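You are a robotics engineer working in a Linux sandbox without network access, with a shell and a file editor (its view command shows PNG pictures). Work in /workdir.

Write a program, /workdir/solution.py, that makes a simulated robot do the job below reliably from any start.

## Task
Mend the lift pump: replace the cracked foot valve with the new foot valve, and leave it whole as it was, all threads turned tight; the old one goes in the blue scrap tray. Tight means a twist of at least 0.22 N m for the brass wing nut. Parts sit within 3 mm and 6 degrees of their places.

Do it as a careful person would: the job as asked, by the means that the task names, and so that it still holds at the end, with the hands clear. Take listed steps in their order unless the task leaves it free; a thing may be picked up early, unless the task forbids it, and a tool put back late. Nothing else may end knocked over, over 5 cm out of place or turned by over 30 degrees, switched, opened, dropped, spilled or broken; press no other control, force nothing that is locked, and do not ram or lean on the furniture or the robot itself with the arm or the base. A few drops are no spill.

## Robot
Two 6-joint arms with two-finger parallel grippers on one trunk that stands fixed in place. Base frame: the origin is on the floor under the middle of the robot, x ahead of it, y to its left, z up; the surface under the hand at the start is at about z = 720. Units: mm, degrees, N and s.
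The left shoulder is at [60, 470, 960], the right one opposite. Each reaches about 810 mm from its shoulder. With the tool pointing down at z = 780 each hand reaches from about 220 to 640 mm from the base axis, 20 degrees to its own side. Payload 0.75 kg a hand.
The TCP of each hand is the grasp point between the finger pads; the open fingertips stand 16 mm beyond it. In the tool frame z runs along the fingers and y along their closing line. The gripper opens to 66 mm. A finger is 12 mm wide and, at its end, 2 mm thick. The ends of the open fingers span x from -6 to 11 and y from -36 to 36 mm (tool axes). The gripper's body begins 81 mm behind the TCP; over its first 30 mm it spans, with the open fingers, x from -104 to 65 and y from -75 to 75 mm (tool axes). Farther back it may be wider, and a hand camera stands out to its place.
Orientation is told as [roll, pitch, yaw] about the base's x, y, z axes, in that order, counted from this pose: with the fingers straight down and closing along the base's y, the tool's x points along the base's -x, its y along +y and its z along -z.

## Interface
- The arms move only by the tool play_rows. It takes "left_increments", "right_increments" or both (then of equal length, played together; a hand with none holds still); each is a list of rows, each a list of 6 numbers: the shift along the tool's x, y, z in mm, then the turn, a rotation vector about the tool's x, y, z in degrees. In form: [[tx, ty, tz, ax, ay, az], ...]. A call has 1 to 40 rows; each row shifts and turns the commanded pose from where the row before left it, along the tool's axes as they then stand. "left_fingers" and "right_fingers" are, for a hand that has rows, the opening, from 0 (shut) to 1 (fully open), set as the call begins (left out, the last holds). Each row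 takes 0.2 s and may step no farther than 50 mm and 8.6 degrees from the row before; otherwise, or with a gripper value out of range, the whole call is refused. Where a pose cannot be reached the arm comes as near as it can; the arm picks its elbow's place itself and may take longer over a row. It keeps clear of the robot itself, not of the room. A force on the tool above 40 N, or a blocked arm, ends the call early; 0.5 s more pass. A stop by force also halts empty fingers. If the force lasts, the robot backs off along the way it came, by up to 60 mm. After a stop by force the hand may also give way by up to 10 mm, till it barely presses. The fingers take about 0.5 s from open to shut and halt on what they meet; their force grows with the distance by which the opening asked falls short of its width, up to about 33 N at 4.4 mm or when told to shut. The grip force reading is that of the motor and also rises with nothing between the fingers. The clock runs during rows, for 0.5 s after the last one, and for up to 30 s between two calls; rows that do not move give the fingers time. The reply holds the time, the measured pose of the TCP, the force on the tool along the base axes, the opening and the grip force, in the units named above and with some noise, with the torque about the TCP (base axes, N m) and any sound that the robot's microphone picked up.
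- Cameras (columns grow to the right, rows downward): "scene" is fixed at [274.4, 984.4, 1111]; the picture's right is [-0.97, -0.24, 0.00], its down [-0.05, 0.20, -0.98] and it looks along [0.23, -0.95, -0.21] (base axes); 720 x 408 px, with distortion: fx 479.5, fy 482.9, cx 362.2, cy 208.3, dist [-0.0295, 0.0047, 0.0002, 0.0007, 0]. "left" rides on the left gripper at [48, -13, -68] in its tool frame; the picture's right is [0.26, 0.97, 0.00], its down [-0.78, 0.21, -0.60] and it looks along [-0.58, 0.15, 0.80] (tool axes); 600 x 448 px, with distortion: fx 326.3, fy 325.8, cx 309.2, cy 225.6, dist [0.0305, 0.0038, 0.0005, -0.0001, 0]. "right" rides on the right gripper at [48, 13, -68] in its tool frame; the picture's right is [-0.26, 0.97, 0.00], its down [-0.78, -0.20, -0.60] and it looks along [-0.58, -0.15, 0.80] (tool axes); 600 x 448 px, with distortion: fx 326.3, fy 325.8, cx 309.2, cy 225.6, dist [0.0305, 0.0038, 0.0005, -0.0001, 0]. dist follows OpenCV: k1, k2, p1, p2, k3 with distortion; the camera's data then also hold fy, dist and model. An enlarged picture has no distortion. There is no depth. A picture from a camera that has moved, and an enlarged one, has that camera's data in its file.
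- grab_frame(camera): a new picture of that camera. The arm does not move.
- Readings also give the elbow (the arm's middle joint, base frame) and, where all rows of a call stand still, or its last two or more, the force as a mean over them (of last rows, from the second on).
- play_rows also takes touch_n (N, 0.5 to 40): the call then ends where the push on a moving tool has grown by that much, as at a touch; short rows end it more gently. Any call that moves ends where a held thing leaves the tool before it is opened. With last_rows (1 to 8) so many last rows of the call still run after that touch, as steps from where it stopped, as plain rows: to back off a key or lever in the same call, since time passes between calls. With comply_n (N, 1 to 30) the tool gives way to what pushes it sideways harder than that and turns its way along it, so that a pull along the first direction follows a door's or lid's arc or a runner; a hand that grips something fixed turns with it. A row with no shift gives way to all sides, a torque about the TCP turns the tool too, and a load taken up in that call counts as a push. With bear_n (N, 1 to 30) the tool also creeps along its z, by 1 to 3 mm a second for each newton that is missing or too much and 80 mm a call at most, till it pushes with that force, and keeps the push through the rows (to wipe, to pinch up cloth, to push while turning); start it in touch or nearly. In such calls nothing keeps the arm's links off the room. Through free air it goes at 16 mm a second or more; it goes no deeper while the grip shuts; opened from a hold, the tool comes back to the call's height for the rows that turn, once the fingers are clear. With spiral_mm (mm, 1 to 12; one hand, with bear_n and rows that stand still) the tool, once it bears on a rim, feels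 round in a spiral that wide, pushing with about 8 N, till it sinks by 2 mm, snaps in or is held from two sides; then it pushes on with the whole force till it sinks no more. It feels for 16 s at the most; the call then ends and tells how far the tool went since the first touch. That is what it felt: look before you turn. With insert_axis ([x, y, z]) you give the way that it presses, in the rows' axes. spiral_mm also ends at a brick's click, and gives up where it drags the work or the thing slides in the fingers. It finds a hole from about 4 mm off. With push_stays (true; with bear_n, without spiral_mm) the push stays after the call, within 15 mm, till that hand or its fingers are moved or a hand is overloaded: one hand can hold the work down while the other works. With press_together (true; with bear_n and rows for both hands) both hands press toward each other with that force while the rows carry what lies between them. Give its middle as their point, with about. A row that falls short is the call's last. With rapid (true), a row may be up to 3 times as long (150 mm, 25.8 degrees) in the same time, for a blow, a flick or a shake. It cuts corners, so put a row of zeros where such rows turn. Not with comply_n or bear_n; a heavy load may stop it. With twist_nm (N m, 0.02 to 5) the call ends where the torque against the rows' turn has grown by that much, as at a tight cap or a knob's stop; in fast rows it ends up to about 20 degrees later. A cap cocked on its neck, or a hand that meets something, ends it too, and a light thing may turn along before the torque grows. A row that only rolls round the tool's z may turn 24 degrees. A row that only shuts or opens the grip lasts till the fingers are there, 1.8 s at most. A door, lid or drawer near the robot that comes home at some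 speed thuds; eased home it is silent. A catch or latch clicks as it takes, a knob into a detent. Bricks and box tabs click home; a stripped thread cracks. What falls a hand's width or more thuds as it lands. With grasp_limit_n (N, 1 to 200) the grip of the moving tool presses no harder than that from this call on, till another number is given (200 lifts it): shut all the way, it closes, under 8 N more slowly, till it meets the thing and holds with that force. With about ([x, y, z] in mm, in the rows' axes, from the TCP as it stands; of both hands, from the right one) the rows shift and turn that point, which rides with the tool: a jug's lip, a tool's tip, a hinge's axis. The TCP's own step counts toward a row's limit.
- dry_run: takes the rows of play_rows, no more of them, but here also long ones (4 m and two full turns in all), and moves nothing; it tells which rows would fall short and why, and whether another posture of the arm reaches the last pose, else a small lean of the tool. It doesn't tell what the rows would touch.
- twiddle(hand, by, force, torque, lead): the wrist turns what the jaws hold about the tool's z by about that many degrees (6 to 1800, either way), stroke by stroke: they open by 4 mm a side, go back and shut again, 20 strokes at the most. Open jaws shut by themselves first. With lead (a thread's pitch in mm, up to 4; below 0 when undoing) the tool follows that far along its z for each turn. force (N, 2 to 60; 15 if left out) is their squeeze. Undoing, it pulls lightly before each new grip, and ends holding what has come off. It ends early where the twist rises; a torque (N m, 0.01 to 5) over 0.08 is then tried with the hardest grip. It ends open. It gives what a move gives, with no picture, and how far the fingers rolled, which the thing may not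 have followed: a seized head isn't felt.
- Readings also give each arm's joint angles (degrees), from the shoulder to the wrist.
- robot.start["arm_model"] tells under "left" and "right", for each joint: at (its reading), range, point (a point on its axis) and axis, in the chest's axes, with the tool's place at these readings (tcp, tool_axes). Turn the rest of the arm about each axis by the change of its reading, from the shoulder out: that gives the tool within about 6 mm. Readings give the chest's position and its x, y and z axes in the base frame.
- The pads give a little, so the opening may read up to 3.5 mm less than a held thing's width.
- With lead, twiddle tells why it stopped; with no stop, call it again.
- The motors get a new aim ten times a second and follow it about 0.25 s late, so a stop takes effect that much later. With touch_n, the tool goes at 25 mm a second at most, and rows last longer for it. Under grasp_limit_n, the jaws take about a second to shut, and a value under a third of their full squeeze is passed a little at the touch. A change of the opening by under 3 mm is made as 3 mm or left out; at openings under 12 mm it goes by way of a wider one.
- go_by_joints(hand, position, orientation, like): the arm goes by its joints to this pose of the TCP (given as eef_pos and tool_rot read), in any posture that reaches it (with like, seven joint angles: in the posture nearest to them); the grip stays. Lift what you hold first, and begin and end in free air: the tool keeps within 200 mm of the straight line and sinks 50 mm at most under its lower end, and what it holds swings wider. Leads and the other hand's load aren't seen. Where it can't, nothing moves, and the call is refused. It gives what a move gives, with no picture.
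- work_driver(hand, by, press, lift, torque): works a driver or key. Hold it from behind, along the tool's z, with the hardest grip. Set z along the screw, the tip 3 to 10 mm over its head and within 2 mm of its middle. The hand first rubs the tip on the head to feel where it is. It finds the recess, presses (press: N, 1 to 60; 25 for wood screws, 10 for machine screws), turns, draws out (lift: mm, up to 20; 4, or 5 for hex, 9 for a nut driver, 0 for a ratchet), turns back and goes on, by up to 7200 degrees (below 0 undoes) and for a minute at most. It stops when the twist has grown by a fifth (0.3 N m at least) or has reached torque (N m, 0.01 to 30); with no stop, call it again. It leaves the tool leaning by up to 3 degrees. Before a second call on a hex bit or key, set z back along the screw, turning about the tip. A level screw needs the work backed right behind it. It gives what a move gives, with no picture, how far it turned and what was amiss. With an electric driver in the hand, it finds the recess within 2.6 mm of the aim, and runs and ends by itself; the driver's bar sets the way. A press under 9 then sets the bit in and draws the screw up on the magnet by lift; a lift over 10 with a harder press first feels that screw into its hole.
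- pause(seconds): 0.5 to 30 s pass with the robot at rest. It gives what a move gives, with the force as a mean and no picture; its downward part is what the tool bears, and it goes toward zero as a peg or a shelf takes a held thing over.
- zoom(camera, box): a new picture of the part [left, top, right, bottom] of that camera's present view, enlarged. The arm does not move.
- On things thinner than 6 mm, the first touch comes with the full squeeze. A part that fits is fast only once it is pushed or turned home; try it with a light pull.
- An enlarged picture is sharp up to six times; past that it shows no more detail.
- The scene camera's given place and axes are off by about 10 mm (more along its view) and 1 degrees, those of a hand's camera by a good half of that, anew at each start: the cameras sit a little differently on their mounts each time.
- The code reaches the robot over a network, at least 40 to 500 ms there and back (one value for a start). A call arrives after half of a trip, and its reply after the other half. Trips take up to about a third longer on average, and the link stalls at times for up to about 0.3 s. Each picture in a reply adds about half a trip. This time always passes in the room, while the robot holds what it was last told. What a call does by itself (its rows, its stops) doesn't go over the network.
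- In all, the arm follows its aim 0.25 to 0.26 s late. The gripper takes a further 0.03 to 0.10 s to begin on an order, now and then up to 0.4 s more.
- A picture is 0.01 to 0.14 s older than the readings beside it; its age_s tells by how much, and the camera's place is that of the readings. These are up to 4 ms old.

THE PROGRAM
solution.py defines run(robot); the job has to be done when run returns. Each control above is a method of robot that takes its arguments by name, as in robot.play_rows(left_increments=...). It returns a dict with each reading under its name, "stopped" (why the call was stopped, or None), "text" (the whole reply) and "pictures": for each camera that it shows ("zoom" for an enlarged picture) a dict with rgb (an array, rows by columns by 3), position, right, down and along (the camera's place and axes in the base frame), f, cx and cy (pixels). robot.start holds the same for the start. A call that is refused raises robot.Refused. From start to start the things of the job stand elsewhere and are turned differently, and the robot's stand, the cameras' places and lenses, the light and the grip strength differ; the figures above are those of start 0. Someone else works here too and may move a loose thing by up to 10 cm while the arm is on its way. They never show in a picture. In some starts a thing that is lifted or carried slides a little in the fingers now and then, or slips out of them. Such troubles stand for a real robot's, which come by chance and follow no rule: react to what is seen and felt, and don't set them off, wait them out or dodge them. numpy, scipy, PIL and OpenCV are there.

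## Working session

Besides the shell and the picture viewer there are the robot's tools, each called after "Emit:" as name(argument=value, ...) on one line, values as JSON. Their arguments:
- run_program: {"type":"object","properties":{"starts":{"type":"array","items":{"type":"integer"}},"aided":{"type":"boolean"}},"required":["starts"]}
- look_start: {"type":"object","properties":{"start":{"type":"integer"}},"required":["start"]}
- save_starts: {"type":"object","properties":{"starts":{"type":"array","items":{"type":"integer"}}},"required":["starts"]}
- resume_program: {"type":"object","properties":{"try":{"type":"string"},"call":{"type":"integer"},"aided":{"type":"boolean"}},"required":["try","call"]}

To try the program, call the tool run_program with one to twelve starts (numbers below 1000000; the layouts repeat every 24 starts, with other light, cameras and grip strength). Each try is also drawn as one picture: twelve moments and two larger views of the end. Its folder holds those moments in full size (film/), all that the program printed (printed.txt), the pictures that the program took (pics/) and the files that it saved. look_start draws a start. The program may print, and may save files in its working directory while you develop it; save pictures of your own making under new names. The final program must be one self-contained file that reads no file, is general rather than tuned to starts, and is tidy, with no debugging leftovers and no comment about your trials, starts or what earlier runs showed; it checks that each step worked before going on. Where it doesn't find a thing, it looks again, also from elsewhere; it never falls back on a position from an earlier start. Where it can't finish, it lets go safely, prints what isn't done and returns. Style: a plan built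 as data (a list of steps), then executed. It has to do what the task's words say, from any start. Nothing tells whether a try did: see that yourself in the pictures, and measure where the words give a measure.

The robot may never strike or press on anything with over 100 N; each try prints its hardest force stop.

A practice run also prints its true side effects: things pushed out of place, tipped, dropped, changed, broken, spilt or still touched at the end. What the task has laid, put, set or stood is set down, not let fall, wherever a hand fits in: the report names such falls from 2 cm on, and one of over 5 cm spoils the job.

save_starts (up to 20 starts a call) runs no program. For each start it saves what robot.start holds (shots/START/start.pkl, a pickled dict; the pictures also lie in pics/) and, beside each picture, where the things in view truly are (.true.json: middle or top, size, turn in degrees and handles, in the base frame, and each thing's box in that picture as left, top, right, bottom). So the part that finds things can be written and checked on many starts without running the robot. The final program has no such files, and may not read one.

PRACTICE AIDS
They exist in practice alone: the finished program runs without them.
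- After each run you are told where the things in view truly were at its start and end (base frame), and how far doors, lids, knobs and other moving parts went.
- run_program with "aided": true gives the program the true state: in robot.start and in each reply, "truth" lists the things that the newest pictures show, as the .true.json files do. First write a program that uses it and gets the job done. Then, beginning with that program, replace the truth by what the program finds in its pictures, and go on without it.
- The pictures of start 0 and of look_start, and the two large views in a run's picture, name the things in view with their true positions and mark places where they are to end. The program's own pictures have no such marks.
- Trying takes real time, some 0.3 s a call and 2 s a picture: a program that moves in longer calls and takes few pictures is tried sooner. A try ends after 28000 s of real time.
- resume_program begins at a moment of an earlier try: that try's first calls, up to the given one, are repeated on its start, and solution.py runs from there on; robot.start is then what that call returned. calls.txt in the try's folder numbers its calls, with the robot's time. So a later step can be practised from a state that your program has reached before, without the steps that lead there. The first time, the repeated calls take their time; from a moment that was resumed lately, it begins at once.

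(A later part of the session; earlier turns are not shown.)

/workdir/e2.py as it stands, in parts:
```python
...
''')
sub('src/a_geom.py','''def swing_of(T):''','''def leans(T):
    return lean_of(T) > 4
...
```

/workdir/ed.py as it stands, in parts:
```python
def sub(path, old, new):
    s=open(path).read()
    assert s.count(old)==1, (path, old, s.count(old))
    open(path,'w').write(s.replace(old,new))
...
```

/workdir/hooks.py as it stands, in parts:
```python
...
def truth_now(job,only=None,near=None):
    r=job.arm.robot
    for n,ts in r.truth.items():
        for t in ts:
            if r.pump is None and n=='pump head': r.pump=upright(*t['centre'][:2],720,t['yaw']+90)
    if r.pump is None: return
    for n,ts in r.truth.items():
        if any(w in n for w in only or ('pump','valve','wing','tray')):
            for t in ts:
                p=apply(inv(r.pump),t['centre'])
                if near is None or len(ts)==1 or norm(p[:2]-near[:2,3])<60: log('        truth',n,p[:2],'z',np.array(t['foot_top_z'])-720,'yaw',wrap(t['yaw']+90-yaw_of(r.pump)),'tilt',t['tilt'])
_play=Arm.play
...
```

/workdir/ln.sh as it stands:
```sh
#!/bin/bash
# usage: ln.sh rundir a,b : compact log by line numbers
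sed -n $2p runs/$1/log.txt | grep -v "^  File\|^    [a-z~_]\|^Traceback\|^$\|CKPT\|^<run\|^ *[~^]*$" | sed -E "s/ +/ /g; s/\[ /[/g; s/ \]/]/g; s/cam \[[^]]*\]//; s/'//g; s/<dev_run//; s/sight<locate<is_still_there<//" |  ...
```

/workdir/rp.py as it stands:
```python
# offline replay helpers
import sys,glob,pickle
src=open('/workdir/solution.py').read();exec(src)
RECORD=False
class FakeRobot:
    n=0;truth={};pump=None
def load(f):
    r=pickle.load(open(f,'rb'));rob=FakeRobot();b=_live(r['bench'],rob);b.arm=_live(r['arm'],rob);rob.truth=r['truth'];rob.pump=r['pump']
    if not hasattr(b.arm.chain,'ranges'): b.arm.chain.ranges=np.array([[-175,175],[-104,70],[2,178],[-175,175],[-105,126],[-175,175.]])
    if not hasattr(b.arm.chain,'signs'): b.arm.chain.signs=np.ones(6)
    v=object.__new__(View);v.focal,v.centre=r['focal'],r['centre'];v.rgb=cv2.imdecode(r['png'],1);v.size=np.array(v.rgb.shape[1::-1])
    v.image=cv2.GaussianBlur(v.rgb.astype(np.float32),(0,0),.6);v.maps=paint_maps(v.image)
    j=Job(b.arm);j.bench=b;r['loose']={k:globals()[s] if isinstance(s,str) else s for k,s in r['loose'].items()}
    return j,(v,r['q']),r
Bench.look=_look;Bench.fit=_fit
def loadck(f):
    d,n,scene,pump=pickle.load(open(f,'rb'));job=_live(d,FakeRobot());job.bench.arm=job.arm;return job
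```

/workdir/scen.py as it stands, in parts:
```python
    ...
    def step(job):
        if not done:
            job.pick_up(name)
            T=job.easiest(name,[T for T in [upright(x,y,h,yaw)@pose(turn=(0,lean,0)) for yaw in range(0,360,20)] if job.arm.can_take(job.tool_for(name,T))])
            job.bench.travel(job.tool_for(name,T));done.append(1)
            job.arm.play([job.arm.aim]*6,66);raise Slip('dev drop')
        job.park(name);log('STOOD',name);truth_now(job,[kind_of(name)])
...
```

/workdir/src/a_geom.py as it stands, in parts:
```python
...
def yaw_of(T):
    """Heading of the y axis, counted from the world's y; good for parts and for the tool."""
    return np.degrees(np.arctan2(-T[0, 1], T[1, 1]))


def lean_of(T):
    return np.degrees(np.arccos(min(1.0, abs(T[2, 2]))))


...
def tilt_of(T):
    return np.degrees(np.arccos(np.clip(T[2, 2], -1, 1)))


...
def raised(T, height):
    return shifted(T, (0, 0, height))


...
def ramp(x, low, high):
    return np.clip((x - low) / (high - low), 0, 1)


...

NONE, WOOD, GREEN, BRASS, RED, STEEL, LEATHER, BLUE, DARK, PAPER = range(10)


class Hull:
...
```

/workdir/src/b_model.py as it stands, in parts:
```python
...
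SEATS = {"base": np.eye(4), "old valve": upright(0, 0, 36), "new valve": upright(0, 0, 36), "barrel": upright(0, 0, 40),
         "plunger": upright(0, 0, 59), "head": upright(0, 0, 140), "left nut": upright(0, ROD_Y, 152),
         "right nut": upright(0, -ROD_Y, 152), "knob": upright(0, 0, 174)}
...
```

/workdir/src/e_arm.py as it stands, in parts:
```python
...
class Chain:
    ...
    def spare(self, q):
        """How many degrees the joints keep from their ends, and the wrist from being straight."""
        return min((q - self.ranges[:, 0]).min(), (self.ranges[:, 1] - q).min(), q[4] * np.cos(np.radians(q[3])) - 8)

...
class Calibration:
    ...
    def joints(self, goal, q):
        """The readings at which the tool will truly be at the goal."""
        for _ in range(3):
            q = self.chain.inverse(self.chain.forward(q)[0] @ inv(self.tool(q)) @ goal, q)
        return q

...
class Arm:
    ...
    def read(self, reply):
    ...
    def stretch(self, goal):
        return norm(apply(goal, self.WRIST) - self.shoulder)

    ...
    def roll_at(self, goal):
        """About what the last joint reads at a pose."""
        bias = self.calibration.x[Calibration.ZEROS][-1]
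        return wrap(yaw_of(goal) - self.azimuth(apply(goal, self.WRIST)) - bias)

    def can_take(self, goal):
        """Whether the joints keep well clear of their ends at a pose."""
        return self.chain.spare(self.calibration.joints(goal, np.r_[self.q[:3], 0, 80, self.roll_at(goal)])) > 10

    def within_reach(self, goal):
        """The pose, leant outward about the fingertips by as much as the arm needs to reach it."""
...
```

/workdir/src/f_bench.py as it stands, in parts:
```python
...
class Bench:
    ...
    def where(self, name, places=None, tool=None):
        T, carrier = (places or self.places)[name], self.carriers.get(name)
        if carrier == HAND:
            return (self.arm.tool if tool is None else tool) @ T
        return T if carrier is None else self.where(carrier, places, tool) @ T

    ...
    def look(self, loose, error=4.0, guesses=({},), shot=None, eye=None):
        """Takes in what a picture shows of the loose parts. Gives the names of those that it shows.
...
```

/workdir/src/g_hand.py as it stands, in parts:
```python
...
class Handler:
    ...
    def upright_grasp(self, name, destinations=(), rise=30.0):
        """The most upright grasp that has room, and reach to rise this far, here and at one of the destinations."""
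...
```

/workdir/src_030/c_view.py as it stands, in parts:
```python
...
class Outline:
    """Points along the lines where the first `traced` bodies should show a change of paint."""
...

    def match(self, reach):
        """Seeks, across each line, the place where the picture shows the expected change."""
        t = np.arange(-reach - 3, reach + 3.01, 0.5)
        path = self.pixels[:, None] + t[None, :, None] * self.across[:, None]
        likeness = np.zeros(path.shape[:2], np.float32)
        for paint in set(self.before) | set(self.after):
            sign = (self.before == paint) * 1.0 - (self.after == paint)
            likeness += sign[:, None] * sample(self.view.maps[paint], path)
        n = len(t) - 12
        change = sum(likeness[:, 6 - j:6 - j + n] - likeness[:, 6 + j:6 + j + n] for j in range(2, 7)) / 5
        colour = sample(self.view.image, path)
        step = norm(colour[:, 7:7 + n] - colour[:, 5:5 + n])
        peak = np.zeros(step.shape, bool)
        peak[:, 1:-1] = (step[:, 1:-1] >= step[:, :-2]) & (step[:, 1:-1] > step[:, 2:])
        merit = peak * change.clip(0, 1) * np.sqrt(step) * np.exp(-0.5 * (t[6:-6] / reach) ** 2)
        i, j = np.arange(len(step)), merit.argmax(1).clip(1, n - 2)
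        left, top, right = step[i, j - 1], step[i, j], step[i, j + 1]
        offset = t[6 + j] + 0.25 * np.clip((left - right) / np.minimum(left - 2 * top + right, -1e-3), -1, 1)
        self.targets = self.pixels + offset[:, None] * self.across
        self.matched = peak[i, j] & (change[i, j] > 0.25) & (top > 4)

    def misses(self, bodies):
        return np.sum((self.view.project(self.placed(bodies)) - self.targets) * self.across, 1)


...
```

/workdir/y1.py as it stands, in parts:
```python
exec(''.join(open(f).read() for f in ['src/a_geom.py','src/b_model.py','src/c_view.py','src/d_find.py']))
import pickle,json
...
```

View /workdir/v/m.png

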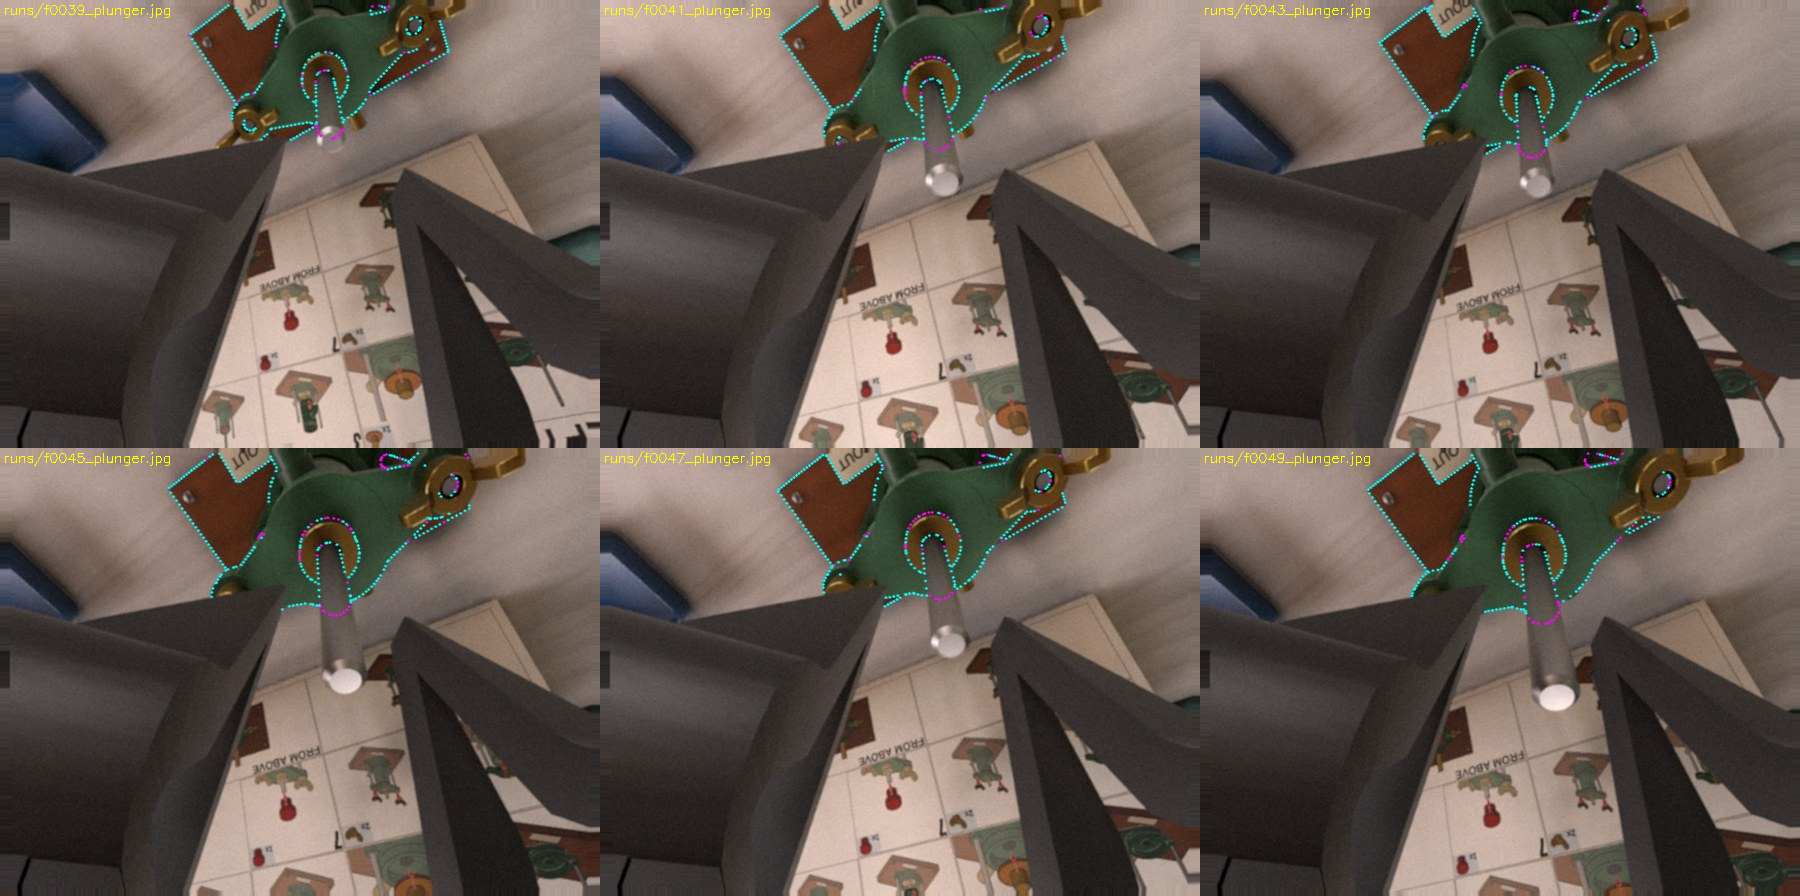

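```bash
cd /workdir && cp -r src src_033 && cat > z5.py <<'E'
# plunger looks: variants
exec(open('rp.py').read())
import re as _re
mode=sys.argv[1]
GREY=(NONE,STEEL,PAPER)
_m=Outline.match;_i=Outline.__init__
if mode=='drop':
    def init(s,*a,**k):
        _i(s,*a,**k);keep=~(np.isin(s.before,GREY)&np.isin(s.after,GREY))
        for n in 'points who pixels across before after targets matched'.split(): setattr(s,n,getattr(s,n)[keep])
    Outline.__init__=init
if mode=='step':
    import inspect
    s=src[src.index('    def match(self, reach):'):src.index('    def misses(self, bodies):')]
    s=s.replace("        peak = np.zeros","        grey=np.isin(self.before,GREY)&np.isin(self.after,GREY)\n        change[grey]=ramp(step[grey],3,25)\n        peak = np.zeros")
    import textwrap;exec(textwrap.dedent(s));Outline.match=match
fs=[]
for d in sorted(glob.glob('runs/03[0-3]_*')+glob.glob('runs/029_*')):
    for f in sorted(glob.glob(d+'/f*_plunger.jpg')):
        n=_re.search(r'f(\d+)_',f).group(1);fs+=glob.glob(f'{d}/look{n}_*.pkl')
last=None
for f in fs:
    j,shot,r=load(f);t=r['truth'].get('pump plunger')
    if not t: continue
    z=t[0]['foot_top_z'][0]-720;out=[]
    for prior in (59,0):
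        j,shot,r=load(f);hs=[prior,*np.linspace(0,59,7)]
        seen=j.bench.look(r['loose'],4,[{'plunger':raised(SEATS['plunger'],h)} for h in hs],shot)
        out.append(f"{j.bench.where('plunger')[2,3]-z:.0f}" if 'plunger' in seen else 'X')
    d=f.split('/')[1]
    if d!=last: print();print(d,end=': ');last=d
    print(f'{z:.0f}(',*out,end=') ',flush=True)
E
(python z5.py drop > /tmp/drop.txt 2>&1 &) ; timeout 560 python z5.py step > /tmp/step.txt 2>&1; sleep 5; cat /tmp/drop.txt; echo; cat /tmp/step.txt
```

```text
029_start16: 117( 1 1) 117( 1 1) 117( 1 1) 117( 1 1) 117( 1 1) 117( 1 1) 59( 59 -1) 
029_start17: 116( 2 2) 116( 2 2) 59( 2 2) 
029_start18: 116( -0 -0) 116( 2 2) 59( 1 1) 
029_start19: 116( 2 -8) 116( 2 2) 59( 59 0) 
029_start20: 116( 3 3) 116( 2 2) 59( -1 -1) 
029_start21: 116( 2 2) 116( 2 2) 116( 2 2) 116( 2 2) 66( 52 52) 66( 52 -2) 66( 52 52) 59( 59 59) 
029_start3: 116( 2 2) 116( 2 -8) 59( -1 -1) 
029_start31: 117( 1 1) 117( 1 1) 59( 59 59) 
029_start4: 116( 2 2) 116( 2 2) 59( 2 2) 
029_start5: 116( 2 -17) 116( 2 -8) 116( 2 -8) 116( -6 -6) 116( 2 -8) 59( 0 0) 
029_start55: 117( 1 1) 117( 1 1) 59( 59 59) 
029_start7: 117( 1 1) 117( 1 1) 59( 59 59) 
030_start15: 116( 4 4) 116( 2 2) 59( -1 -1) 
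030_start16: 116( 3 3) 116( 2 2) 59( 0 0) 
030_start19: 116( 2 2) 116( 2 2) 59( 0 0) 
030_start20: 117( 1 -7) 117( 1 1) 66( 52 52) 66( 52 -3) 66( 52 52) 59( 59 -2) 
030_start21: 116( 2 2) 116( 2 -8) 59( 59 59) 
030_start22: 117( 1 1) 117( 1 1) 59( 1 1) 
030_start23: 117( -0 -0) 117( 1 1) 59( 59 2) 
030_start27: 116( 2 -16) 116( 2 2) 116( 2 2) 116( 2 2) 59( 59 -0) 
030_start31: 117( 1 1) 117( 1 1) 59( 59 59) 
030_start5: 116( 2 -18) 116( 2 2) 116( 2 2) 73( 45 45) 73( 1 1) 73( 45 45) 59( -0 -0) 
030_start55: 117( 1 -9) 117( 1 1) 59( 59 59) 
030_start7: 117( 1 1) 117( 1 1) 117( 1 1) 117( 1 1) 117( 1 1) 117( 1 1) 117( 1 1) 59( 59 59) 
033_start16: 116( 1 -6) 116( -16 -16) 

029_start16: 117( 3 3) 117( 4 4) 117( 4 4) 117( 2 2) 117( 4 4) 117( 3 3) 59( -1 -1) 
029_start17: 116( 2 2) 116( 2 2) 59( 2 2) 
029_start18: 116( -1 -4) 116( -2 -4) 59( 1 1) 
029_start19: 116( 3 3) 116( 4 4) 59( 0 0) 
029_start20: 116( 4 4) 116( 3 3) 59( -1 -1) 
029_start21: 116( 6 6) 116( 4 4) 116( 6 6) 116( 4 4) 66( 41 41) 66( -0 -2) 66( 50 -1) 59( 48 -1) 
029_start3: 116( 1 1) 116( 2 2) 59( -1 -1) 
029_start31: 117( -0 -0) 117( 3 3) 59( -1 -1) 
029_start4: 116( 2 2) 116( 0 0) 59( 2 2) 
029_start5: 116( 5 5) 116( 3 3) 116( 3 3) 116( 2 2) 116( 3 3) 59( 0 0) 
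029_start55: 117( 2 2) 117( 2 2) 59( -1 -1) 
029_start7: 117( 3 3) 117( 2 2) 59( -1 -1) 
030_start15: 116( 2 2) 116( 2 2) 59( -1 -1) 
030_start16: 116( 4 4) 116( 1 1) 59( 0 0) 
030_start19: 116( 4 4) 116( 5 5) 59( 0 0) 
030_start20: 117( 4 4) 117( 2 2) 66( -0 -1) 66( -3 -3) 66( -0 -1) 59( -2 -2) 
030_start21: 116( 3 3) 116( 3 3) 59( 47 -1) 
030_start22: 117( -2 -2) 117( 0 0) 59( 1 1) 
030_start23: 117( -3 -3) 117( -0 -1) 59( 2 2) 
030_start27: 116( 5 5) 116( 3 3) 116( 3 3) 116( 5 5) 59( -0 -0) 
030_start31: 117( 2 2) 117( 2 2) 59( -1 -1) 
030_start5: 116( 6 6) 116( 4 4) 116( 4 4) 73( -1 -1) 73( 1 1) 73( -2 -2) 59( -0 -0) 
030_start55: 117( 3 3) 117( 2 2) 59( -0 -0) 
030_start7: 117( 4 4) 117( 3 3) 117( 2 2) 117( 4 4) 117( 3 3) 117( 4 4) 117( 3 3) 59( -0 -0) 
```

```bash
cd /workdir && pkill -f z5.py; python - <<'E'
from ed import *
sub('src/c_view.py','''        peak = np.zeros(step.shape, bool)
''','''        both_grey = np.isin(self.before, GREYS) & np.isin(self.after, GREYS)
        change[both_grey] = ramp(step[both_grey], 3, 25)
        peak = np.zeros(step.shape, bool)
''')
sub('src/c_view.py','''        """Seeks, across each line, the place where the picture shows the expected change."""''','''        """Seeks, across each line, the place where the picture shows the expected change; between greys, any change."""''')
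sub('src/a_geom.py','''DARK, PAPER = range(10)
''','''DARK, PAPER = range(10)
GREYS = (NONE, STEEL, PAPER)
''')
E
./mk.sh; sed -i "s#glob.glob('runs/03\[0-3\]_\*')+glob.glob('runs/029_\*')#glob.glob(sys.argv[2])#" z5.py; timeout 560 python z5.py none 'runs/033_*'
```

```text
033_start16: 116( 2 2) 116( 3 3) 59( -2 -2) 
033_start20: 116( 4 4) 116( 3 3) 116( 3 3) 116( 2 2) 116( 3 3) 116( 2 2) 116( 4 4) 116( 3 3) 116( 3 3) 116( 2 2) 116( 3 3) 116( 2 -0) 116( 3 3) 116( 3 3) 116( 2 2) 116( 3 3) 116( 2 2) 84( -1 -1) 84( -2 -2) 84( -2 -2) 58( -2 -2) 58( -2 -2) 58( -1 -1) 59( -3 -3) 59( -3 -3) 59( -2 -2) 59( -2 -2) 
033_start21: 116( 4 4) 116( 4 4) 59( 57 -0) 
033_start22: 117( 4 4) 117( 1 1) 59( 0 0) 
033_start23: 116( 1 1) 116( 1 1) 59( 1 1) 
033_start24: 116( -0 -0) 116( -0 -0) 59( 2 2) 
033_start31: 117( 2 2) 117( 2 2) 59( -1 -1) 
033_start5: 117( 4 4) 117( 3 3) 117( 3 3) 117( 3 3) 117( 2 2) 117( 2 2) 
033_start55: 116( 4 4) 116( 3 3) 59( -0 -0) 
033_start7: 116( 5 5) 116( 4 4) 59( -1 -1) 
033_start79: 116( 1 1) 116( 4 4) 59( -1 -1) 
```

```bash
cd /workdir && grep -n "TROUBLE\|=====" runs/033_start23/log.txt | tail -12; W=200 ./ln.sh 033_start23 "$(grep -n '===== 10' runs/033_start23/log.txt | cut -d: -f1),$(grep -n 'TROUBLE 11' runs/033_start23/log.txt | head -1| cut -d: -f1)"
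```

```text
414:===== 8 lay the cracked valve in the tray real 664
456:===== 9 drop new valve 1 0 59 0 real 722
484:TROUBLE 9 Slip('dev drop')
510:===== 10 drop new valve -12 3 79 0 real 772
532:TROUBLE 10 Slip('dev drop')
562:===== 11 drop new valve 2 1 75 0 real 809
563:TROUBLE 11 Cramped('the hand has no room at the new valve')
591:TROUBLE 11 Cramped('the hand has no room at the new valve')
619:TROUBLE 11 Cramped('the hand has no room at the new valve')
647:TROUBLE 11 Cramped('the hand has no room at the new valve')
675:TROUBLE 11 Cramped('the hand has no room at the new valve')
703:TROUBLE 11 Cramped('the hand has no room at the new valve')
===== 10 drop new valve -12 3 79 0 real 772
[332] t=614 move<travel<close_in tips [2.33 -2.04 113.27] yaw -60 q6 -39 lean 0.2  F [12 -5 -3] Tz -0.13 w 32.8
[333] t=615 move<travel<close_in tips [2.2 -2.21 91.24] yaw -60 q6 -39 lean 0.1  F [2 0 3] Tz -0.06 w 32.8
[334] LOOK close_in<reach_for [new valve, base]  {new valve: (161, 143), base: (456, 399)} 0.1s
 new valve [0.22 1.14 35.6 -0.02] tilt 0 [0.08 0.02]
 truth new foot valve [0. 1.] z [36. 59.] yaw -164.0 tilt 0
 truth cracked foot valve [-71. -307.] z [4. 27.] yaw -14.0 tilt 0
[335] t=618 move<adjust<close_in tips [1.88 -2.1 64.93] yaw -60 q6 -39 lean 0.1  F [0 -2 2] Tz 0.07 w 32.8
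[336] LOOK close_in<reach_for [new valve, base]  {new valve: (174, 163), base: (627, 504)} 0.2s
 new valve [0.38 0.99 35.51 -0.] tilt 0 [0.13 0.01]
 truth new foot valve [0. 1.] z [36. 59.] yaw -164.0 tilt 0
 truth cracked foot valve [-71. -307.] z [4. 27.] yaw -14.0 tilt 0
[337] t=620 feel<close_in<reach_for tips [1. -1.98 49.59] yaw -60 q6 -39 lean 0.2  F [1 0 3] Tz 0.06 w 32.8
[338] t=621 grip<shut_on<reach_for<pick_up tips [0.9 -1.88 49.22] yaw -60 q6 -39 lean 0.2  F [-6 2 3] Tz 0.11 w 20.7
[339] t=623 move<pick_up<step tips [0.17 -1.62 74.97] yaw -60 q6 -39 lean 0.6  F [1 -1 -6] Tz 0.09 w 20.7
[340] LOOK check_hold<pick_up<step<run [new valve, base]  {new valve: (147, 136), base: (554, 458)} 0.2s
 new valve [-1.43 1.24 62.31 0.55] tilt 1 [1.02 -0.21] hold [2.94 0.09 28.79] [-0.21 0.44]
 truth new foot valve [-1. 1.] z [62. 85.] yaw -164.0 tilt 0
 truth cracked foot valve [-71. -307.] z [4. 27.] yaw -14.0 tilt 0
[341] t=625 move<travel<step tips [-1.42 -0.69 105.49] yaw -60 q6 -39 lean 0.6  F [1 -1 -5] Tz 0.08 w 20.7
[342] t=627 move<travel<step tips [-11.99 -0.11 92.67] yaw -80 q6 -59 lean 0.7  F [2 1 3] Tz 0.14 w 20.7
[343] t=629 step tips [-12.14 -0.1 92.68] yaw -81 q6 -59 lean 0.7  F [-2 2 2] Tz 0.06 w 65.9
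TROUBLE 10 Slip(dev drop)
[345] t=630 bear<relax<back_off<recover tips [-12.1 0.64 92.75] yaw -81 q6 -59 lean 0.7  F [6 -3 -1] Tz -0.01 w 65.9
[346] t=632 grip<back_off<recover tips [-11.63 0.41 92.75] yaw -81 q6 -59 lean 0.8  F [7 -2 -2] Tz -0.04 w 33.1
[347] t=634 move<back_off<recover tips [-10.63 -0.02 122.35] yaw -81 q6 -59 lean 0.8  F [0 0 -5] Tz 0.02 w 33.1
[348] LOOK spot<sight<locate<recover [new valve, base]  {new valve: (16, 15), base: (444, 356)} 1.6s
 new valve [-7.07 -2.65 22.73 174.2] tilt 133 [-41.56 4.25]
 truth new foot valve [-1. 0.] z [36. 59.] yaw 179.0 tilt 0
 truth cracked foot valve [-71. -307.] z [4. 27.] yaw -14.0 tilt 0
[349] LOOK sight<locate<park<step [base]  {new valve: (15, 14), base: (446, 358)} 0.2s
 truth new foot valve [-1. 0.] z [36. 59.] yaw 179.0 tilt 0
 truth cracked foot valve [-71. -307.] z [4. 27.] yaw -14.0 tilt 0
[350] t=639 move<travel<watch tips [-68.34 101.92 171.89] yaw -60 q6 -48 lean 0.5  F [1 -1 2] Tz -0.09 w 65.9
[351] LOOK spot<find<locate<park [new valve, base]  {new valve: (29, 24), base: (508, 407)} 1.1s
 new valve [-3. 1.78 42.96 0.34] tilt 180 [-0.13 0.48]
 truth new foot valve [-1. 0.] z [36. 59.] yaw 179.0 tilt 0
 truth cracked foot valve [-71. -307.] z [4. 27.] yaw -14.0 tilt 0
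STOOD new valve
 truth new foot valve [-1. 0.] z [36. 59.] yaw 179.0 tilt 0
 truth cracked foot valve [-71. -307.] z [4. 27.] yaw -14.0 tilt 0
===== 11 drop new valve 2 1 75 0 real 809
TROUBLE 11 Cramped(the hand has no room at the new valve)
```

```bash
cd /workdir && cat > z3.py <<'E'
exec(open('rp.py').read())
j=loadck('runs/033_start21/ck_fail8_0.pkl');a=j.arm;b=j.bench
T=b.where('left nut');print(T[:3,3],yaw_of(T),tilt_of(T));print('q',a.q,a.chain.ranges.T)
g,G=j.upright_grasp('left nut');tool=T@G;print(lean_of(tool),yaw_of(tool),a.stretch(tool),a.roll_at(tool),a.can_take(tool))
q=a.calibration.joints(a.within_reach(tool),a.q);print(q,a.chain.spare(q),lean_of(a.within_reach(tool)))
E
python z3.py; n=$(grep -n 'TROUBLE 12' runs/033_start31/log.txt | head -1| cut -d: -f1); LAG=1 W=260 ./ln.sh 033_start31 $((n-16)),$((n+40))
```

```text
[ -2.96 111.58   0.  ] 85.41505779225244 8.537736462515939e-07
q [ 10.5   34.   108.88 -17.81   8.68  22.69] [[-175. -104.    2. -175. -105. -175.]
 [ 175.   70.  178.  175.  126.  175.]]
28.000000000000007 -4.58494220774757 398.4794148853142 5.853014094032915 False
[ 10.49  37.35 108.21 -22.15   6.23  26.79] -2.2309174212273932 28.000000000000007
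[674] t=1250 settle<adjust<close_in tips [-0.37 56.49 181.03] yaw 106 q6 31 lean 19.5 lag [-0.38 -2.36 4.1 0.03 -2.51 -0.5] F [7 4 3] Tz 0.07 w 34.0
[675] t=1253 settle<adjust<close_in tips [-2.05 54.04 180.56] yaw 107 q6 31 lean 18.5 lag [-0.41 -2.43 4.38 -0.14 -3.08 -0.65] F [-13 -8 -1] Tz 0.09 w 34.0
[676] LOOK close_in<grip_nut [left nut, head, base]  {left nut: (87, 73), head: (89, 81), barrel: (0, 0), base: (109, 99)} 0.7s
 left nut [0.01 52.07 154.35 -161.8] tilt 0 [0.02 -0.01]
 truth brass wing nut [0. 52.33] z [154. 179.] yaw -162.0 tilt 0
[677] t=1256 settle<adjust<close_in tips [-0.79 53.83 179.12] yaw 107 q6 31 lean 18.4 lag [-0.41 -2.6 4.52 -0. -3.37 -0.6] F [-17 -10 -2] Tz 0.04 w 34.0
[678] t=1258 feel<close_in<grip_nut tips [-1.6 51.81 153.41] yaw 107 q6 31 lean 16.9 lag [-0.42 -2.26 4.11 0.25 -2.88 -0.46] F [-11 -6 1] Tz 0.09 w 34.0
[679] t=1259 touch_up<close_in<grip_nut<run_down tips [-1.02 54.29 158.09] yaw 107 q6 31 lean 17.5 lag [-0.4 -3.03 4.5 0.19 -3.18 -0.48] F [-3 -2 -1] Tz 0.08 w 34.0
[680] t=1260 grip<shut_on<grip_nut<run_down tips [-0.55 55.09 157.39] yaw 107 q6 31 lean 18.0 lag [-0.34 -2.71 3.64 0.08 -2.2 -0.36] F [-6 -3 0] Tz 0.13 w 19.0
[681] t=1262 bear<turn<run_down tips [-0.47 54.89 157.36] yaw 107 q6 31 lean 18.3 lag [-0.07 -1.54 4.48 0.04 -1.83 -0.3] F [1 0 5] Tz 0.07 w 19.0
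 [682] play_rows: stopped in row 8 (right hand): the torque grew by the amount asked; the commanded pose is now the measured one
[682] t=1264 roll<turn<run_down tips [0.34 53.17 155.85] yaw -32 q6 -108 lean 17.6 lag [0. 0. 0. 0. 0. 0.] F [9 6 2] Tz -0.61 w 19.0 stopped in row 8 (right hand): the torque grew by the amount asked; the commanded pose is now the measured one
[683] t=1266 bear<relax<back_off<grip_nut tips [-0.1 52.59 156.73] yaw -31 q6 -107 lean 19.1 lag [-0.11 -0.96 0.34 0.09 0.72 -0.88] F [27 18 0] Tz -0.29 w 19.4
[684] t=1268 grip<back_off<grip_nut<run_down tips [-1.16 54.27 159.08] yaw -31 q6 -107 lean 19.5 lag [-0.17 -0.96 0.72 -0.1 0.7 -0.91] F [7 4 2] Tz -0.03 w 34.3
[685] t=1269 move<back_off<grip_nut tips [-2.41 49.18 197.8] yaw -30 q6 -106 lean 20.4 lag [-0.06 -0.73 -1.02 -0.01 0.15 -1.24] F [0 0 -4] Tz -0.06 w 34.3
[686] t=1277 move<travel<close_in tips [-2.66 51.87 222.65] yaw 150 q6 74 lean 22.0 lag [0.23 -0.81 -0.33 0.11 0.07 -1.11] F [16 11 2] Tz -0.06 w 34.3
TROUBLE 12 Trouble(the arm did not get to where it was sent)
[688] t=1278 bear<relax<back_off<recover tips [-2.84 52.28 245.85] yaw 150 q6 74 lean 24.6 lag [-0.07 -0.6 -0.57 -0. 0.46 -1.27] F [18 12 3] Tz -0.01 w 34.3
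[689] t=1280 grip<back_off<recover tips [-2.85 52.22 245.87] yaw 150 q6 74 lean 24.6 lag [-0.07 -0.56 -0.65 -0. 0.51 -1.27] F [19 13 4] Tz 0.03 w 34.3
[690] t=1281 move<back_off<recover tips [-4.1 49.46 309.89] yaw 149 q6 74 lean 29.5 lag [-0.04 -0.53 -1.38 -0.21 0.31 -1.33] F [4 2 -2] Tz -0.06 w 34.3
TROUBLE 12 Trouble(the arm did not get to where it was sent)
```

```bash
cd /workdir && n=$(grep -n '===== 12' runs/033_start31/log.txt | head -1| cut -d: -f1); m=$(grep -n 'TROUBLE 12' runs/033_start31/log.txt | head -1| cut -d: -f1); LAG=1 W=175 ./ln.sh 033_start31 $((n-8)),$((m-16)) | grep -v "LOOK\|truth\|^ left nut" | sed -E 's/<[a-z_<]*//' | awk 'NR<=48'
```

```text
 head [-0.16 -0.6 140.1 0.73] tilt 0 [0.04 0.09]
[536] t=979 bear tips [0.15 55.67 164.22] yaw 88 q6 14 lean 22.2 lag [-0.12 0.41 1.02 -0.1 -0.28 0.07] F [12 7 9] Tz 0.05 w 18.0
[537] t=980 roll tips [-0.64 52.95 161.89] yaw 10 q6 -65 lean 21.5 lag [-0.2 0.34 0.94 0.13 -0.9 -0.66] F [3 2 5] Tz 0.12 w 19.7
[538] t=981 bear tips [-0.55 53.07 161.77] yaw 9 q6 -66 lean 21.4 lag [-0.11 -0.92 0.65 0.05 -0.96 0.28] F [0 1 0] Tz -0.14 w 19.7
[539] t=982 bear tips [-0.63 53.27 161.75] yaw 9 q6 -66 lean 21.4 lag [-0.08 -2.92 -0.58 0.4 -1.98 0.04] F [-8 -6 -13] Tz 0.03 w 19.7
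[540] t=984 bear tips [-0.62 52.97 161.79] yaw 9 q6 -65 lean 21.5 lag [-0.12 -0.75 0.35 0.09 -0.8 0.04] F [12 7 2] Tz 0.06 w 19.7
===== 12 run the left wing nut down real 1268
[541] t=984 bear tips [-0.62 52.97 161.79] yaw 9 q6 -65 lean 21.5 lag [-0.12 -0.87 0.57 0.06 -0.93 0.05] F [11 7 2] Tz 0.03 w 19.7
[542] t=986 grip tips [-2.66 55.02 162.36] yaw 10 q6 -66 lean 21.9 lag [-0.31 -0.88 0.59 -0.03 -0.5 0.05] F [6 4 0] Tz -0.05 w 48.3
[543] t=988 move tips [-2.56 54.75 193.81] yaw 9 q6 -66 lean 21.2 lag [-0.1 -2.4 1.29 -0.02 -1.8 -0.2] F [0 0 -5] Tz 0.09 w 48.6
[544] t=996 move tips [-4.8 51.43 206.06] yaw -174 q6 108 lean 19.5 lag [0.08 -2.18 1.72 -0.13 -1.48 0.27] F [13 8 0] Tz -0.11 w 33.7
[546] t=999 move tips [-0.55 51.48 210.23] yaw -146 q6 135 lean 19.8 lag [-0.35 -0.77 1.51 -0.05 -1.7 0.03] F [-17 -9 -3] Tz -0.1 w 33.7
[548] t=1002 settle tips [-0.51 53.53 181.12] yaw -147 q6 134 lean 18.5 lag [-0.39 -0.87 1.17 -0.05 -0.97 -0.22] F [2 1 1] Tz 0.05 w 33.7
[549] t=1005 settle tips [-3.51 49. 185.] yaw -147 q6 135 lean 17.4 lag [-0.36 -0.78 1.53 -0.34 -1.96 -0.63] F [-16 -9 -2] Tz 0.05 w 33.7
[550] t=1008 settle tips [-2.39 51.31 185.77] yaw -147 q6 135 lean 18.2 lag [-0.43 -0.58 1.51 -0.06 -1.72 -0.44] F [-8 -5 0] Tz 0.04 w 33.7
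[552] t=1012 settle tips [-1.03 49.34 180.48] yaw -147 q6 135 lean 17.7 lag [-0.3 -0.38 0.59 0.02 -1.14 -0.46] F [-16 -10 -3] Tz 0.08 w 33.7
[553] t=1015 settle tips [-3.87 51.71 183.65] yaw -147 q6 135 lean 17.8 lag [-0.41 -0.74 1.43 -0.1 -1.54 -0.35] F [-12 -8 -2] Tz 0.1 w 33.7
[554] t=1017 settle tips [-3.12 50.34 182.18] yaw -147 q6 135 lean 17.5 lag [-0.37 -1.04 1.86 -0.27 -1.98 -0.45] F [-17 -10 -2] Tz 0.02 w 33.7
[555] t=1019 feel tips [-1.72 49.37 163.99] yaw -147 q6 135 lean 16.6 lag [-0.34 -0.35 2.05 -0.04 -1.66 -0.45] F [-10 -5 3] Tz 0.05 w 33.3
[556] t=1020 touch_up tips [-1.52 50.84 163.12] yaw -147 q6 135 lean 16.9 lag [-0.23 -0.19 2.06 -0.09 -1.57 -0.38] F [0 1 6] Tz 0.11 w 33.3
[557] t=1021 touch_up tips [-2.03 52.4 161.58] yaw -147 q6 135 lean 17.4 lag [-0.22 -0.03 1.7 -0.06 -0.7 -0.34] F [8 5 7] Tz 0.14 w 33.0
[558] t=1022 touch_up tips [-3.02 51.47 161.35] yaw -147 q6 134 lean 17.0 lag [-0.3 -0.2 2.04 0.03 -0.7 -0.13] F [-1 -1 5] Tz 0.11 w 32.6
[559] t=1024 grip tips [-4.05 50.69 159.12] yaw -147 q6 134 lean 16.5 lag [-0.38 -0.68 2.66 0.02 -1.42 -0.13] F [-10 -5 2] Tz -0.03 w 19.7
[560] t=1024 bear tips [-3.9 50.65 158.98] yaw -147 q6 134 lean 16.7 lag [-0.04 -0.16 2.17 -0.13 -0.73 -0.16] F [12 7 12] Tz 0.04 w 19.7
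[561] t=1030 roll tips [0.45 54.51 156.82] yaw -94 q6 -170 lean 17.7 lag [0.23 -0.58 2.32 0.1 0.53 -0.76] F [21 12 6] Tz 0.16 w 17.0
[562] t=1031 bear tips [0.44 54.94 156.72] yaw -94 q6 -170 lean 17.8 lag [-0.05 -1.81 2.46 -0.15 -1.73 -0.14] F [-2 -1 -2] Tz 0.08 w 17.0
[563] t=1032 grip tips [0.15 53.19 150.26] yaw -94 q6 -170 lean 17.4 lag [-0.05 -1.69 1.07 -0.14 -0.82 -0.15] F [11 7 -1] Tz 0.07 w 34.0
[564] t=1034 move tips [0.41 51.83 179.92] yaw -94 q6 -170 lean 18.1 lag [-0.06 -2.78 1.78 0.07 -1.77 -0.1] F [1 0 -4] Tz 0.07 w 34.0
[565] t=1035 move tips [0.48 51.61 210.02] yaw -94 q6 -170 lean 20.0 lag [-0.01 -2.62 2.07 -0.21 -1.96 -0.14] F [4 2 -2] Tz -0.01 w 34.0
[566] t=1043 move tips [1.92 58.29 210.2] yaw 86 q6 10 lean 21.6 lag [-0.31 -1.63 2.65 0.07 -1.81 0.26] F [8 5 3] Tz -0.05 w 34.0
[568] t=1045 move tips [-3.76 52.51 206.41] yaw 108 q6 33 lean 20.1 lag [0.09 -2.64 2.52 0.03 -1.79 0.04] F [19 12 2] Tz -0.09 w 34.0
[570] t=1048 settle tips [0.08 56.4 186.8] yaw 108 q6 33 lean 19.4 lag [-0.33 -1.51 2.7 -0.12 -2.29 -0.64] F [-17 -11 -3] Tz 0.06 w 34.0
[571] t=1051 settle tips [-0.79 55.17 185.45] yaw 108 q6 33 lean 19.1 lag [-0.26 -1.48 2.8 -0.31 -2.33 -0.79] F [-9 -6 -1] Tz 0.06 w 34.0
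[573] t=1054 feel tips [-0.21 55.53 164.79] yaw 108 q6 33 lean 18.1 lag [-0.22 -1.25 2.73 -0.27 -2.13 -0.71] F [-6 -3 1] Tz 0.09 w 34.0
[574] t=1054 touch_up tips [-0.35 53.05 159.14] yaw 108 q6 32 lean 17.1 lag [-0.17 -1.5 2.76 -0.14 -2.47 -0.44] F [-17 -10 -1] Tz 0.11 w 34.0
[575] t=1056 touch_up tips [-0.26 54.04 159.89] yaw 108 q6 32 lean 17.4 lag [-0.06 -2.03 2.62 -0.23 -2.35 -0.44] F [-12 -6 -2] Tz -0.06 w 34.0
[576] t=1057 touch_up tips [0.5 56.1 161.47] yaw 108 q6 32 lean 18.0 lag [0.01 -2.1 2.53 -0.11 -1.81 -0.51] F [13 7 2] Tz 0.03 w 34.0
[577] t=1058 touch_up tips [-0.14 54.75 160.3] yaw 108 q6 32 lean 17.6 lag [0.13 -2.34 2.63 -0.07 -1.74 -0.42] F [8 4 0] Tz 0.06 w 34.0
[578] t=1059 touch_up tips [-0.3 53.56 159.87] yaw 108 q6 32 lean 17.3 lag [0.21 -2.55 2.7 -0.06 -2.03 -0.44] F [2 1 -2] Tz 0.1 w 34.0
[579] t=1060 touch_up tips [-1.65 54.35 160.97] yaw 108 q6 32 lean 17.4 lag [0.16 -2.63 2.67 -0.04 -2.16 -0.22] F [6 3 -2] Tz 0.11 w 34.0
[580] t=1061 grip tips [-0.7 54.66 161.] yaw 108 q6 32 lean 17.6 lag [0.2 -2.63 2.64 0.08 -1.99 -0.12] F [10 5 1] Tz 0.11 w 19.4
[581] t=1062 bear tips [-0.6 54.62 161.04] yaw 108 q6 32 lean 17.7 lag [0.04 -0.87 3.64 -0.12 -1.55 -0.35] F [0 0 7] Tz 0.05 w 19.4
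[582] t=1065 roll tips [0.36 54.72 155.76] yaw -94 q6 -170 lean 17.4 lag [0.06 -1.02 2.91 0.1 -0.87 -0.85] F [8 4 2] Tz 0.14 w 17.0
[583] t=1066 bear tips [0.4 54.84 155.64] yaw -94 q6 -171 lean 17.5 lag [0.02 -2.24 3.31 -0.06 -2.11 0.05] F [2 1 0] Tz -0.15 w 16.7
[584] t=1068 grip tips [0.12 53.84 153.13] yaw -94 q6 -171 lean 17.2 lag [0.02 -2.21 2.84 -0.07 -1.93 -0.15] F [13 8 1] Tz -0.08 w 33.7
[585] t=1069 move tips [0.72 54.62 188.71] yaw -94 q6 -171 lean 19.3 lag [0.06 -2.84 2.86 -0.08 -1.79 -0.44] F [20 12 1] Tz 0.04 w 33.7
[586] t=1077 move tips [-0.36 54.4 207.2] yaw 86 q6 10 lean 20.3 lag [-0.33 -2.03 3.75 0.02 -2.72 0.1] F [6 4 3] Tz -0.08 w 33.7
[588] t=1080 move tips [-1.38 52.88 200.42] yaw 107 q6 32 lean 20.0 lag [-0.24 -2.96 3.05 -0.13 -2.07 0.02] F [15 10 1] Tz -0.09 w 33.7
```

```bash
cd /workdir && for d in runs/02[6-9]_* runs/03[0-3]_*; do grep "LOOK.*{'barrel'" $d/log.txt 2>/dev/null| sed -E "s/.*LOOK ([a-z_]*).*\{'barrel': \(([0-9]*), ([0-9]*)\).*/\2:\3/" | tr '\n' ' ' | sed "s#^#$(basename $d) #; s/\$/\n/"; done | cut -c1-220; grep -n "=====" runs/033_start7/log.txt | sed -n 8,9p; n=$(grep -n '===== 7' runs/033_start7/log.txt | head -1| cut -d: -f1); W=170 ./ln.sh 033_start7 $n,$((n+40)) | grep -v truth
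```

```text
026_start1 45:45 48:48 45:45 64:55 60:59 52:51 64:59 62:57 59:54 45:44 40:40 40:39 49:49 33:31 36:32 19:17 
026_start10 48:48 46:43 38:30 51:44 56:52 52:50 64:60 46:41 45:33 39:30 40:30 37:28 48:48 38:35 39:37 18:18 
026_start11 46:46 50:50 44:44 45:45 50:50 50:49 48:47 44:44 47:44 47:45 45:44 46:44 42:42 48:48 34:33 35:34 16:16 
026_start12 43:42 48:47 58:54 75:61 56:52 85:62 93:71 110:87 111:85 84:72 83:70 94:81 83:69 79:63 61:58 36:35 31:30 17:15 
026_start13 48:48 40:38 63:61 82:70 68:62 60:50 69:62 78:65 75:68 50:42 54:46 38:35 43:43 40:38 36:36 19:19 
026_start14 43:43 44:44 55:47 72:56 65:54 57:53 71:60 74:58 72:63 60:50 54:47 57:48 41:36 42:42 
026_start3 42:41 45:45 61:60 78:73 65:60 60:57 72:62 76:69 74:72 61:61 56:56 56:56 47:45 44:42 
026_start4 44:44 48:48 41:33 58:45 61:51 76:59 93:77 95:77 99:81 76:69 77:70 77:68 69:67 34:33 36:33 19:19 
026_start5 41:36 44:43 46:37 68:49 66:61 55:47 65:52 70:50 70:58 52:44 48:41 35:27 45:45 32:32 37:34 19:19 
026_start6 43:43 43:43 65:63 87:81 68:61 67:61 74:67 80:70 76:66 63:60 61:58 41:39 43:43 36:35 33:31 18:18 
026_start8 49:47 49:47 58:53 57:52 60:55 79:67 74:68 85:77 85:82 84:78 84:80 87:79 87:79 82:68 64:61 34:33 39:33 15:15 
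026_start9 41:41 48:48 62:57 82:72 68:63 63:58 73:67 75:66 75:72 54:50 49:45 43:41 43:43 32:32 36:34 16:14 
028_start2 43:43 47:46 51:51 66:63 58:53 75:65 84:70 89:71 91:75 74:70 71:65 65:64 63:61 36:35 40:40 17:17 
029_start3 43:41 46:45 65:64 73:64 71:56 61:49 74:58 76:65 73:72 60:58 58:57 57:56 53:52 43:41 40:39 33:32 39:36 13:13 
029_start31 61:59 73:68 95:82 113:87 87:63 75:14 57:4 63:13 71:28 62:26 30:2 34:5 32:4 32:3 21:0 39:0 60:1 74:1 98:19 122:28 121:28 110:29 102:22 85:3 62:2 61:1 73:0 96:22 118:21 120:25 100:27 96:23 94:21 93:8 64:1 64:0 
029_start55 64:61 73:67 93:91 130:109 89:73 86:70 101:75 128:103 127:101 107:101 106:101 86:81 68:66 37:36 40:38 17:17 
030_start15 45:45 52:50 52:52 71:69 65:58 76:63 84:75 101:80 102:83 89:83 86:79 78:75 66:62 36:36 32:31 17:17 
030_start22 48:48 51:50 47:44 46:44 59:56 49:48 50:48 48:46 49:47 48:46 49:47 47:45 47:46 37:37 31:29 17:15 
030_start23 46:46 47:47 35:35 56:49 59:51 49:47 62:52 55:46 53:50 42:42 38:38 36:36 44:44 31:30 33:32 17:17 
030_start27 44:44 41:41 58:53 74:51 69:45 62:47 71:45 77:53 75:58 58:53 59:53 38:33 45:45 36:35 37:34 22:21 
030_start55 64:59 76:70 90:80 90:79 89:78 124:89 93:64 85:59 101:75 124:96 123:97 99:89 101:92 96:87 78:75 68:66 35:35 39:34 15:15 
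030_start7 63:59 65:53 100:98 116:108 79:63 81:61 99:72 117:106 116:98 102:97 100:96 102:98 98:94 77:71 64:61 
033_start23 47:46 48:48 39:39 60:53 60:56 
033_start24 44:44 48:46 59:59 77:71 66:57 86:71 97:77 116:96 118:93 95:79 98:88 102:80 74:61 33:32 35:34 16:16 
033_start31 62:59 77:72 101:98 118:98 88:69 86:67 103:83 118:99 120:96 105:102 97:82 92:88 79:78 63:62 31:30 41:41 16:16 
033_start55 72:63 74:68 112:104 126:102 87:69 84:61 100:70 123:94 124:99 92:78 91:82 94:76 95:82 93:84 93:80 62:61 35:35 35:34 15:15 
033_start7 62:57 71:65 99:95 118:107 87:62 80:53 100:69 117:108 117:101 102:98 104:101 104:102 110:106 77:71 64:64 27:26 35:30 17:17 
033_start79 58:54 73:67 100:95 114:103 85:71 89:66 101:73 115:100 101:3 102:0 100:3 95:3 66:0 82:1 77:1 67:0 85:0 121:0 101:0 101:2 81:0 67:1 66:1 64:1 67:0 75:2 103:1 90:2 89:3 63:0 53:0 53:7 55:4 
547:===== 7 lift off the barrel with its head and plunger real 1026
598:===== 8 lay the cracked valve in the tray real 1114
===== 7 lift off the barrel with its head and plunger real 1026
[400] t=864 move<travel<close_in tips [-1.57 3.26 179.53] yaw 89 q6 13 lean 5.5  F [-11 -7 -1] Tz 0.1 w 65.8
[401] LOOK close_in<reach_for [barrel, base]  {barrel: (62, 57), plunger: (29, 9), head: (173, 166), base: (113, 100)} 0.2s
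 barrel [-0.22 0.33 40.13 -0.5] tilt 0 [0.27 -0.05]
[402] t=868 settle<adjust<close_in tips [0.06 6.59 163.38] yaw 90 q6 15 lean 6.7  F [18 11 2] Tz -0.09 w 65.8
[403] t=871 settle<adjust<close_in tips [2.35 3.4 159.95] yaw 89 q6 15 lean 6.1  F [7 4 -1] Tz -0.07 w 65.8
[404] t=874 settle<adjust<close_in tips [0.32 3.98 158.94] yaw 90 q6 15 lean 6.2  F [16 10 0] Tz -0.11 w 65.8
[405] LOOK close_in<reach_for [barrel, base]  {barrel: (71, 65), plunger: (35, 12), head: (196, 191), base: (129, 114)} 0.2s
 barrel [-0.28 0.2 40.07 -0.55] tilt 0 [0.24 0.02]
[406] t=877 feel<close_in<reach_for tips [0.18 2.33 128.69] yaw 89 q6 15 lean 6.2  F [2 0 2] Tz -0.08 w 65.8
[407] t=879 touch_up<close_in<reach_for<lift_out tips [0.31 2.67 122.85] yaw 89 q6 15 lean 6.0  F [0 0 2] Tz -0.06 w 65.8
[408] t=880 touch_up<close_in<reach_for<lift_out tips [-0.14 1.03 121.49] yaw 89 q6 15 lean 5.6  F [15 9 -1] Tz 0.03 w 65.8
[409] t=881 touch_up<close_in<reach_for<lift_out tips [0.34 1.51 123.75] yaw 89 q6 15 lean 5.8  F [5 3 -3] Tz 0.01 w 65.8
[410] t=883 touch_up<close_in<reach_for<lift_out tips [0.55 2.81 124.29] yaw 89 q6 15 lean 6.1  F [2 2 -3] Tz 0.03 w 65.8
[411] t=884 grip<shut_on<reach_for<lift_out tips [0.28 3.06 124.4] yaw 89 q6 15 lean 6.2  F [0 0 0] Tz 0.04 w 55.6
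[412] t=887 feel<lift_out<take_off tips [-0.67 0.84 154.07] yaw 89 q6 14 lean 5.8  F [4 3 -11] Tz 0.11 w 55.6
[413] t=888 touch_up<lift_out<take_off tips [0.72 4.24 160.56] yaw 89 q6 14 lean 6.5  F [2 0 -10] Tz 0.11 w 55.6
[414] t=890 touch_up<lift_out<take_off tips [1.3 6.62 160.96] yaw 89 q6 14 lean 7.2  F [-1 -1 -6] Tz 0.08 w 55.6
[415] t=891 touch_up<lift_out<take_off tips [0.59 3.75 160.27] yaw 89 q6 14 lean 6.5  F [3 2 -5] Tz 0.08 w 55.6
[416] t=893 touch_up<lift_out<take_off tips [0.18 1.88 158.41] yaw 89 q6 14 lean 6.0  F [-4 -3 -6] Tz 0.09 w 55.6
[417] LOOK check_hold<lift_out<take_off<run [barrel, head, base]  {barrel: (99, 95), head: (261, 232), plunger: (50, 16), base: (105, 100)} 0.3s
 barrel [0.04 -1.7 74.4 -1.81] tilt 0 [0.35 0.13] hold [12.37 -0.33 99.18] [-6.14 -0.21]
 head [0.15 -1.11 174.46 -0.92] tilt 0 [0.17 0.21]
[418] t=897 move<lift_out<take_off tips [-103.32 -0.18 161.12] yaw 89 q6 4 lean 5.9  F [15 13 -6] Tz 0.16 w 55.5
[419] t=900 move<travel<set_down tips [-179.3 -196.71 124.5] yaw 96 q6 0 lean 7.1  F [1 0 -2] Tz 0.09 w 55.5
[420] LOOK check_hold<set_down<park<take_off [barrel, head, base]  {barrel: (118, 107), head: (268, 231), plunger: (53, 47), base: (76, 76)} 0.2s
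 barrel [-178.12 -199.42 40.8 4.97] tilt 1 [-0.03 -0.89] hold [12.4 -0.42 98.78] [-6.19 -0.22]
 head [-178.77 -200.77 140.57 5.64] tilt 1 [-0.29 -0.8]
[421] t=903 move<set_down<park tips [-180.94 -199.35 95.76] yaw 95 q6 -1 lean 6.8  F [1 0 -2] Tz 0.07 w 55.5
```

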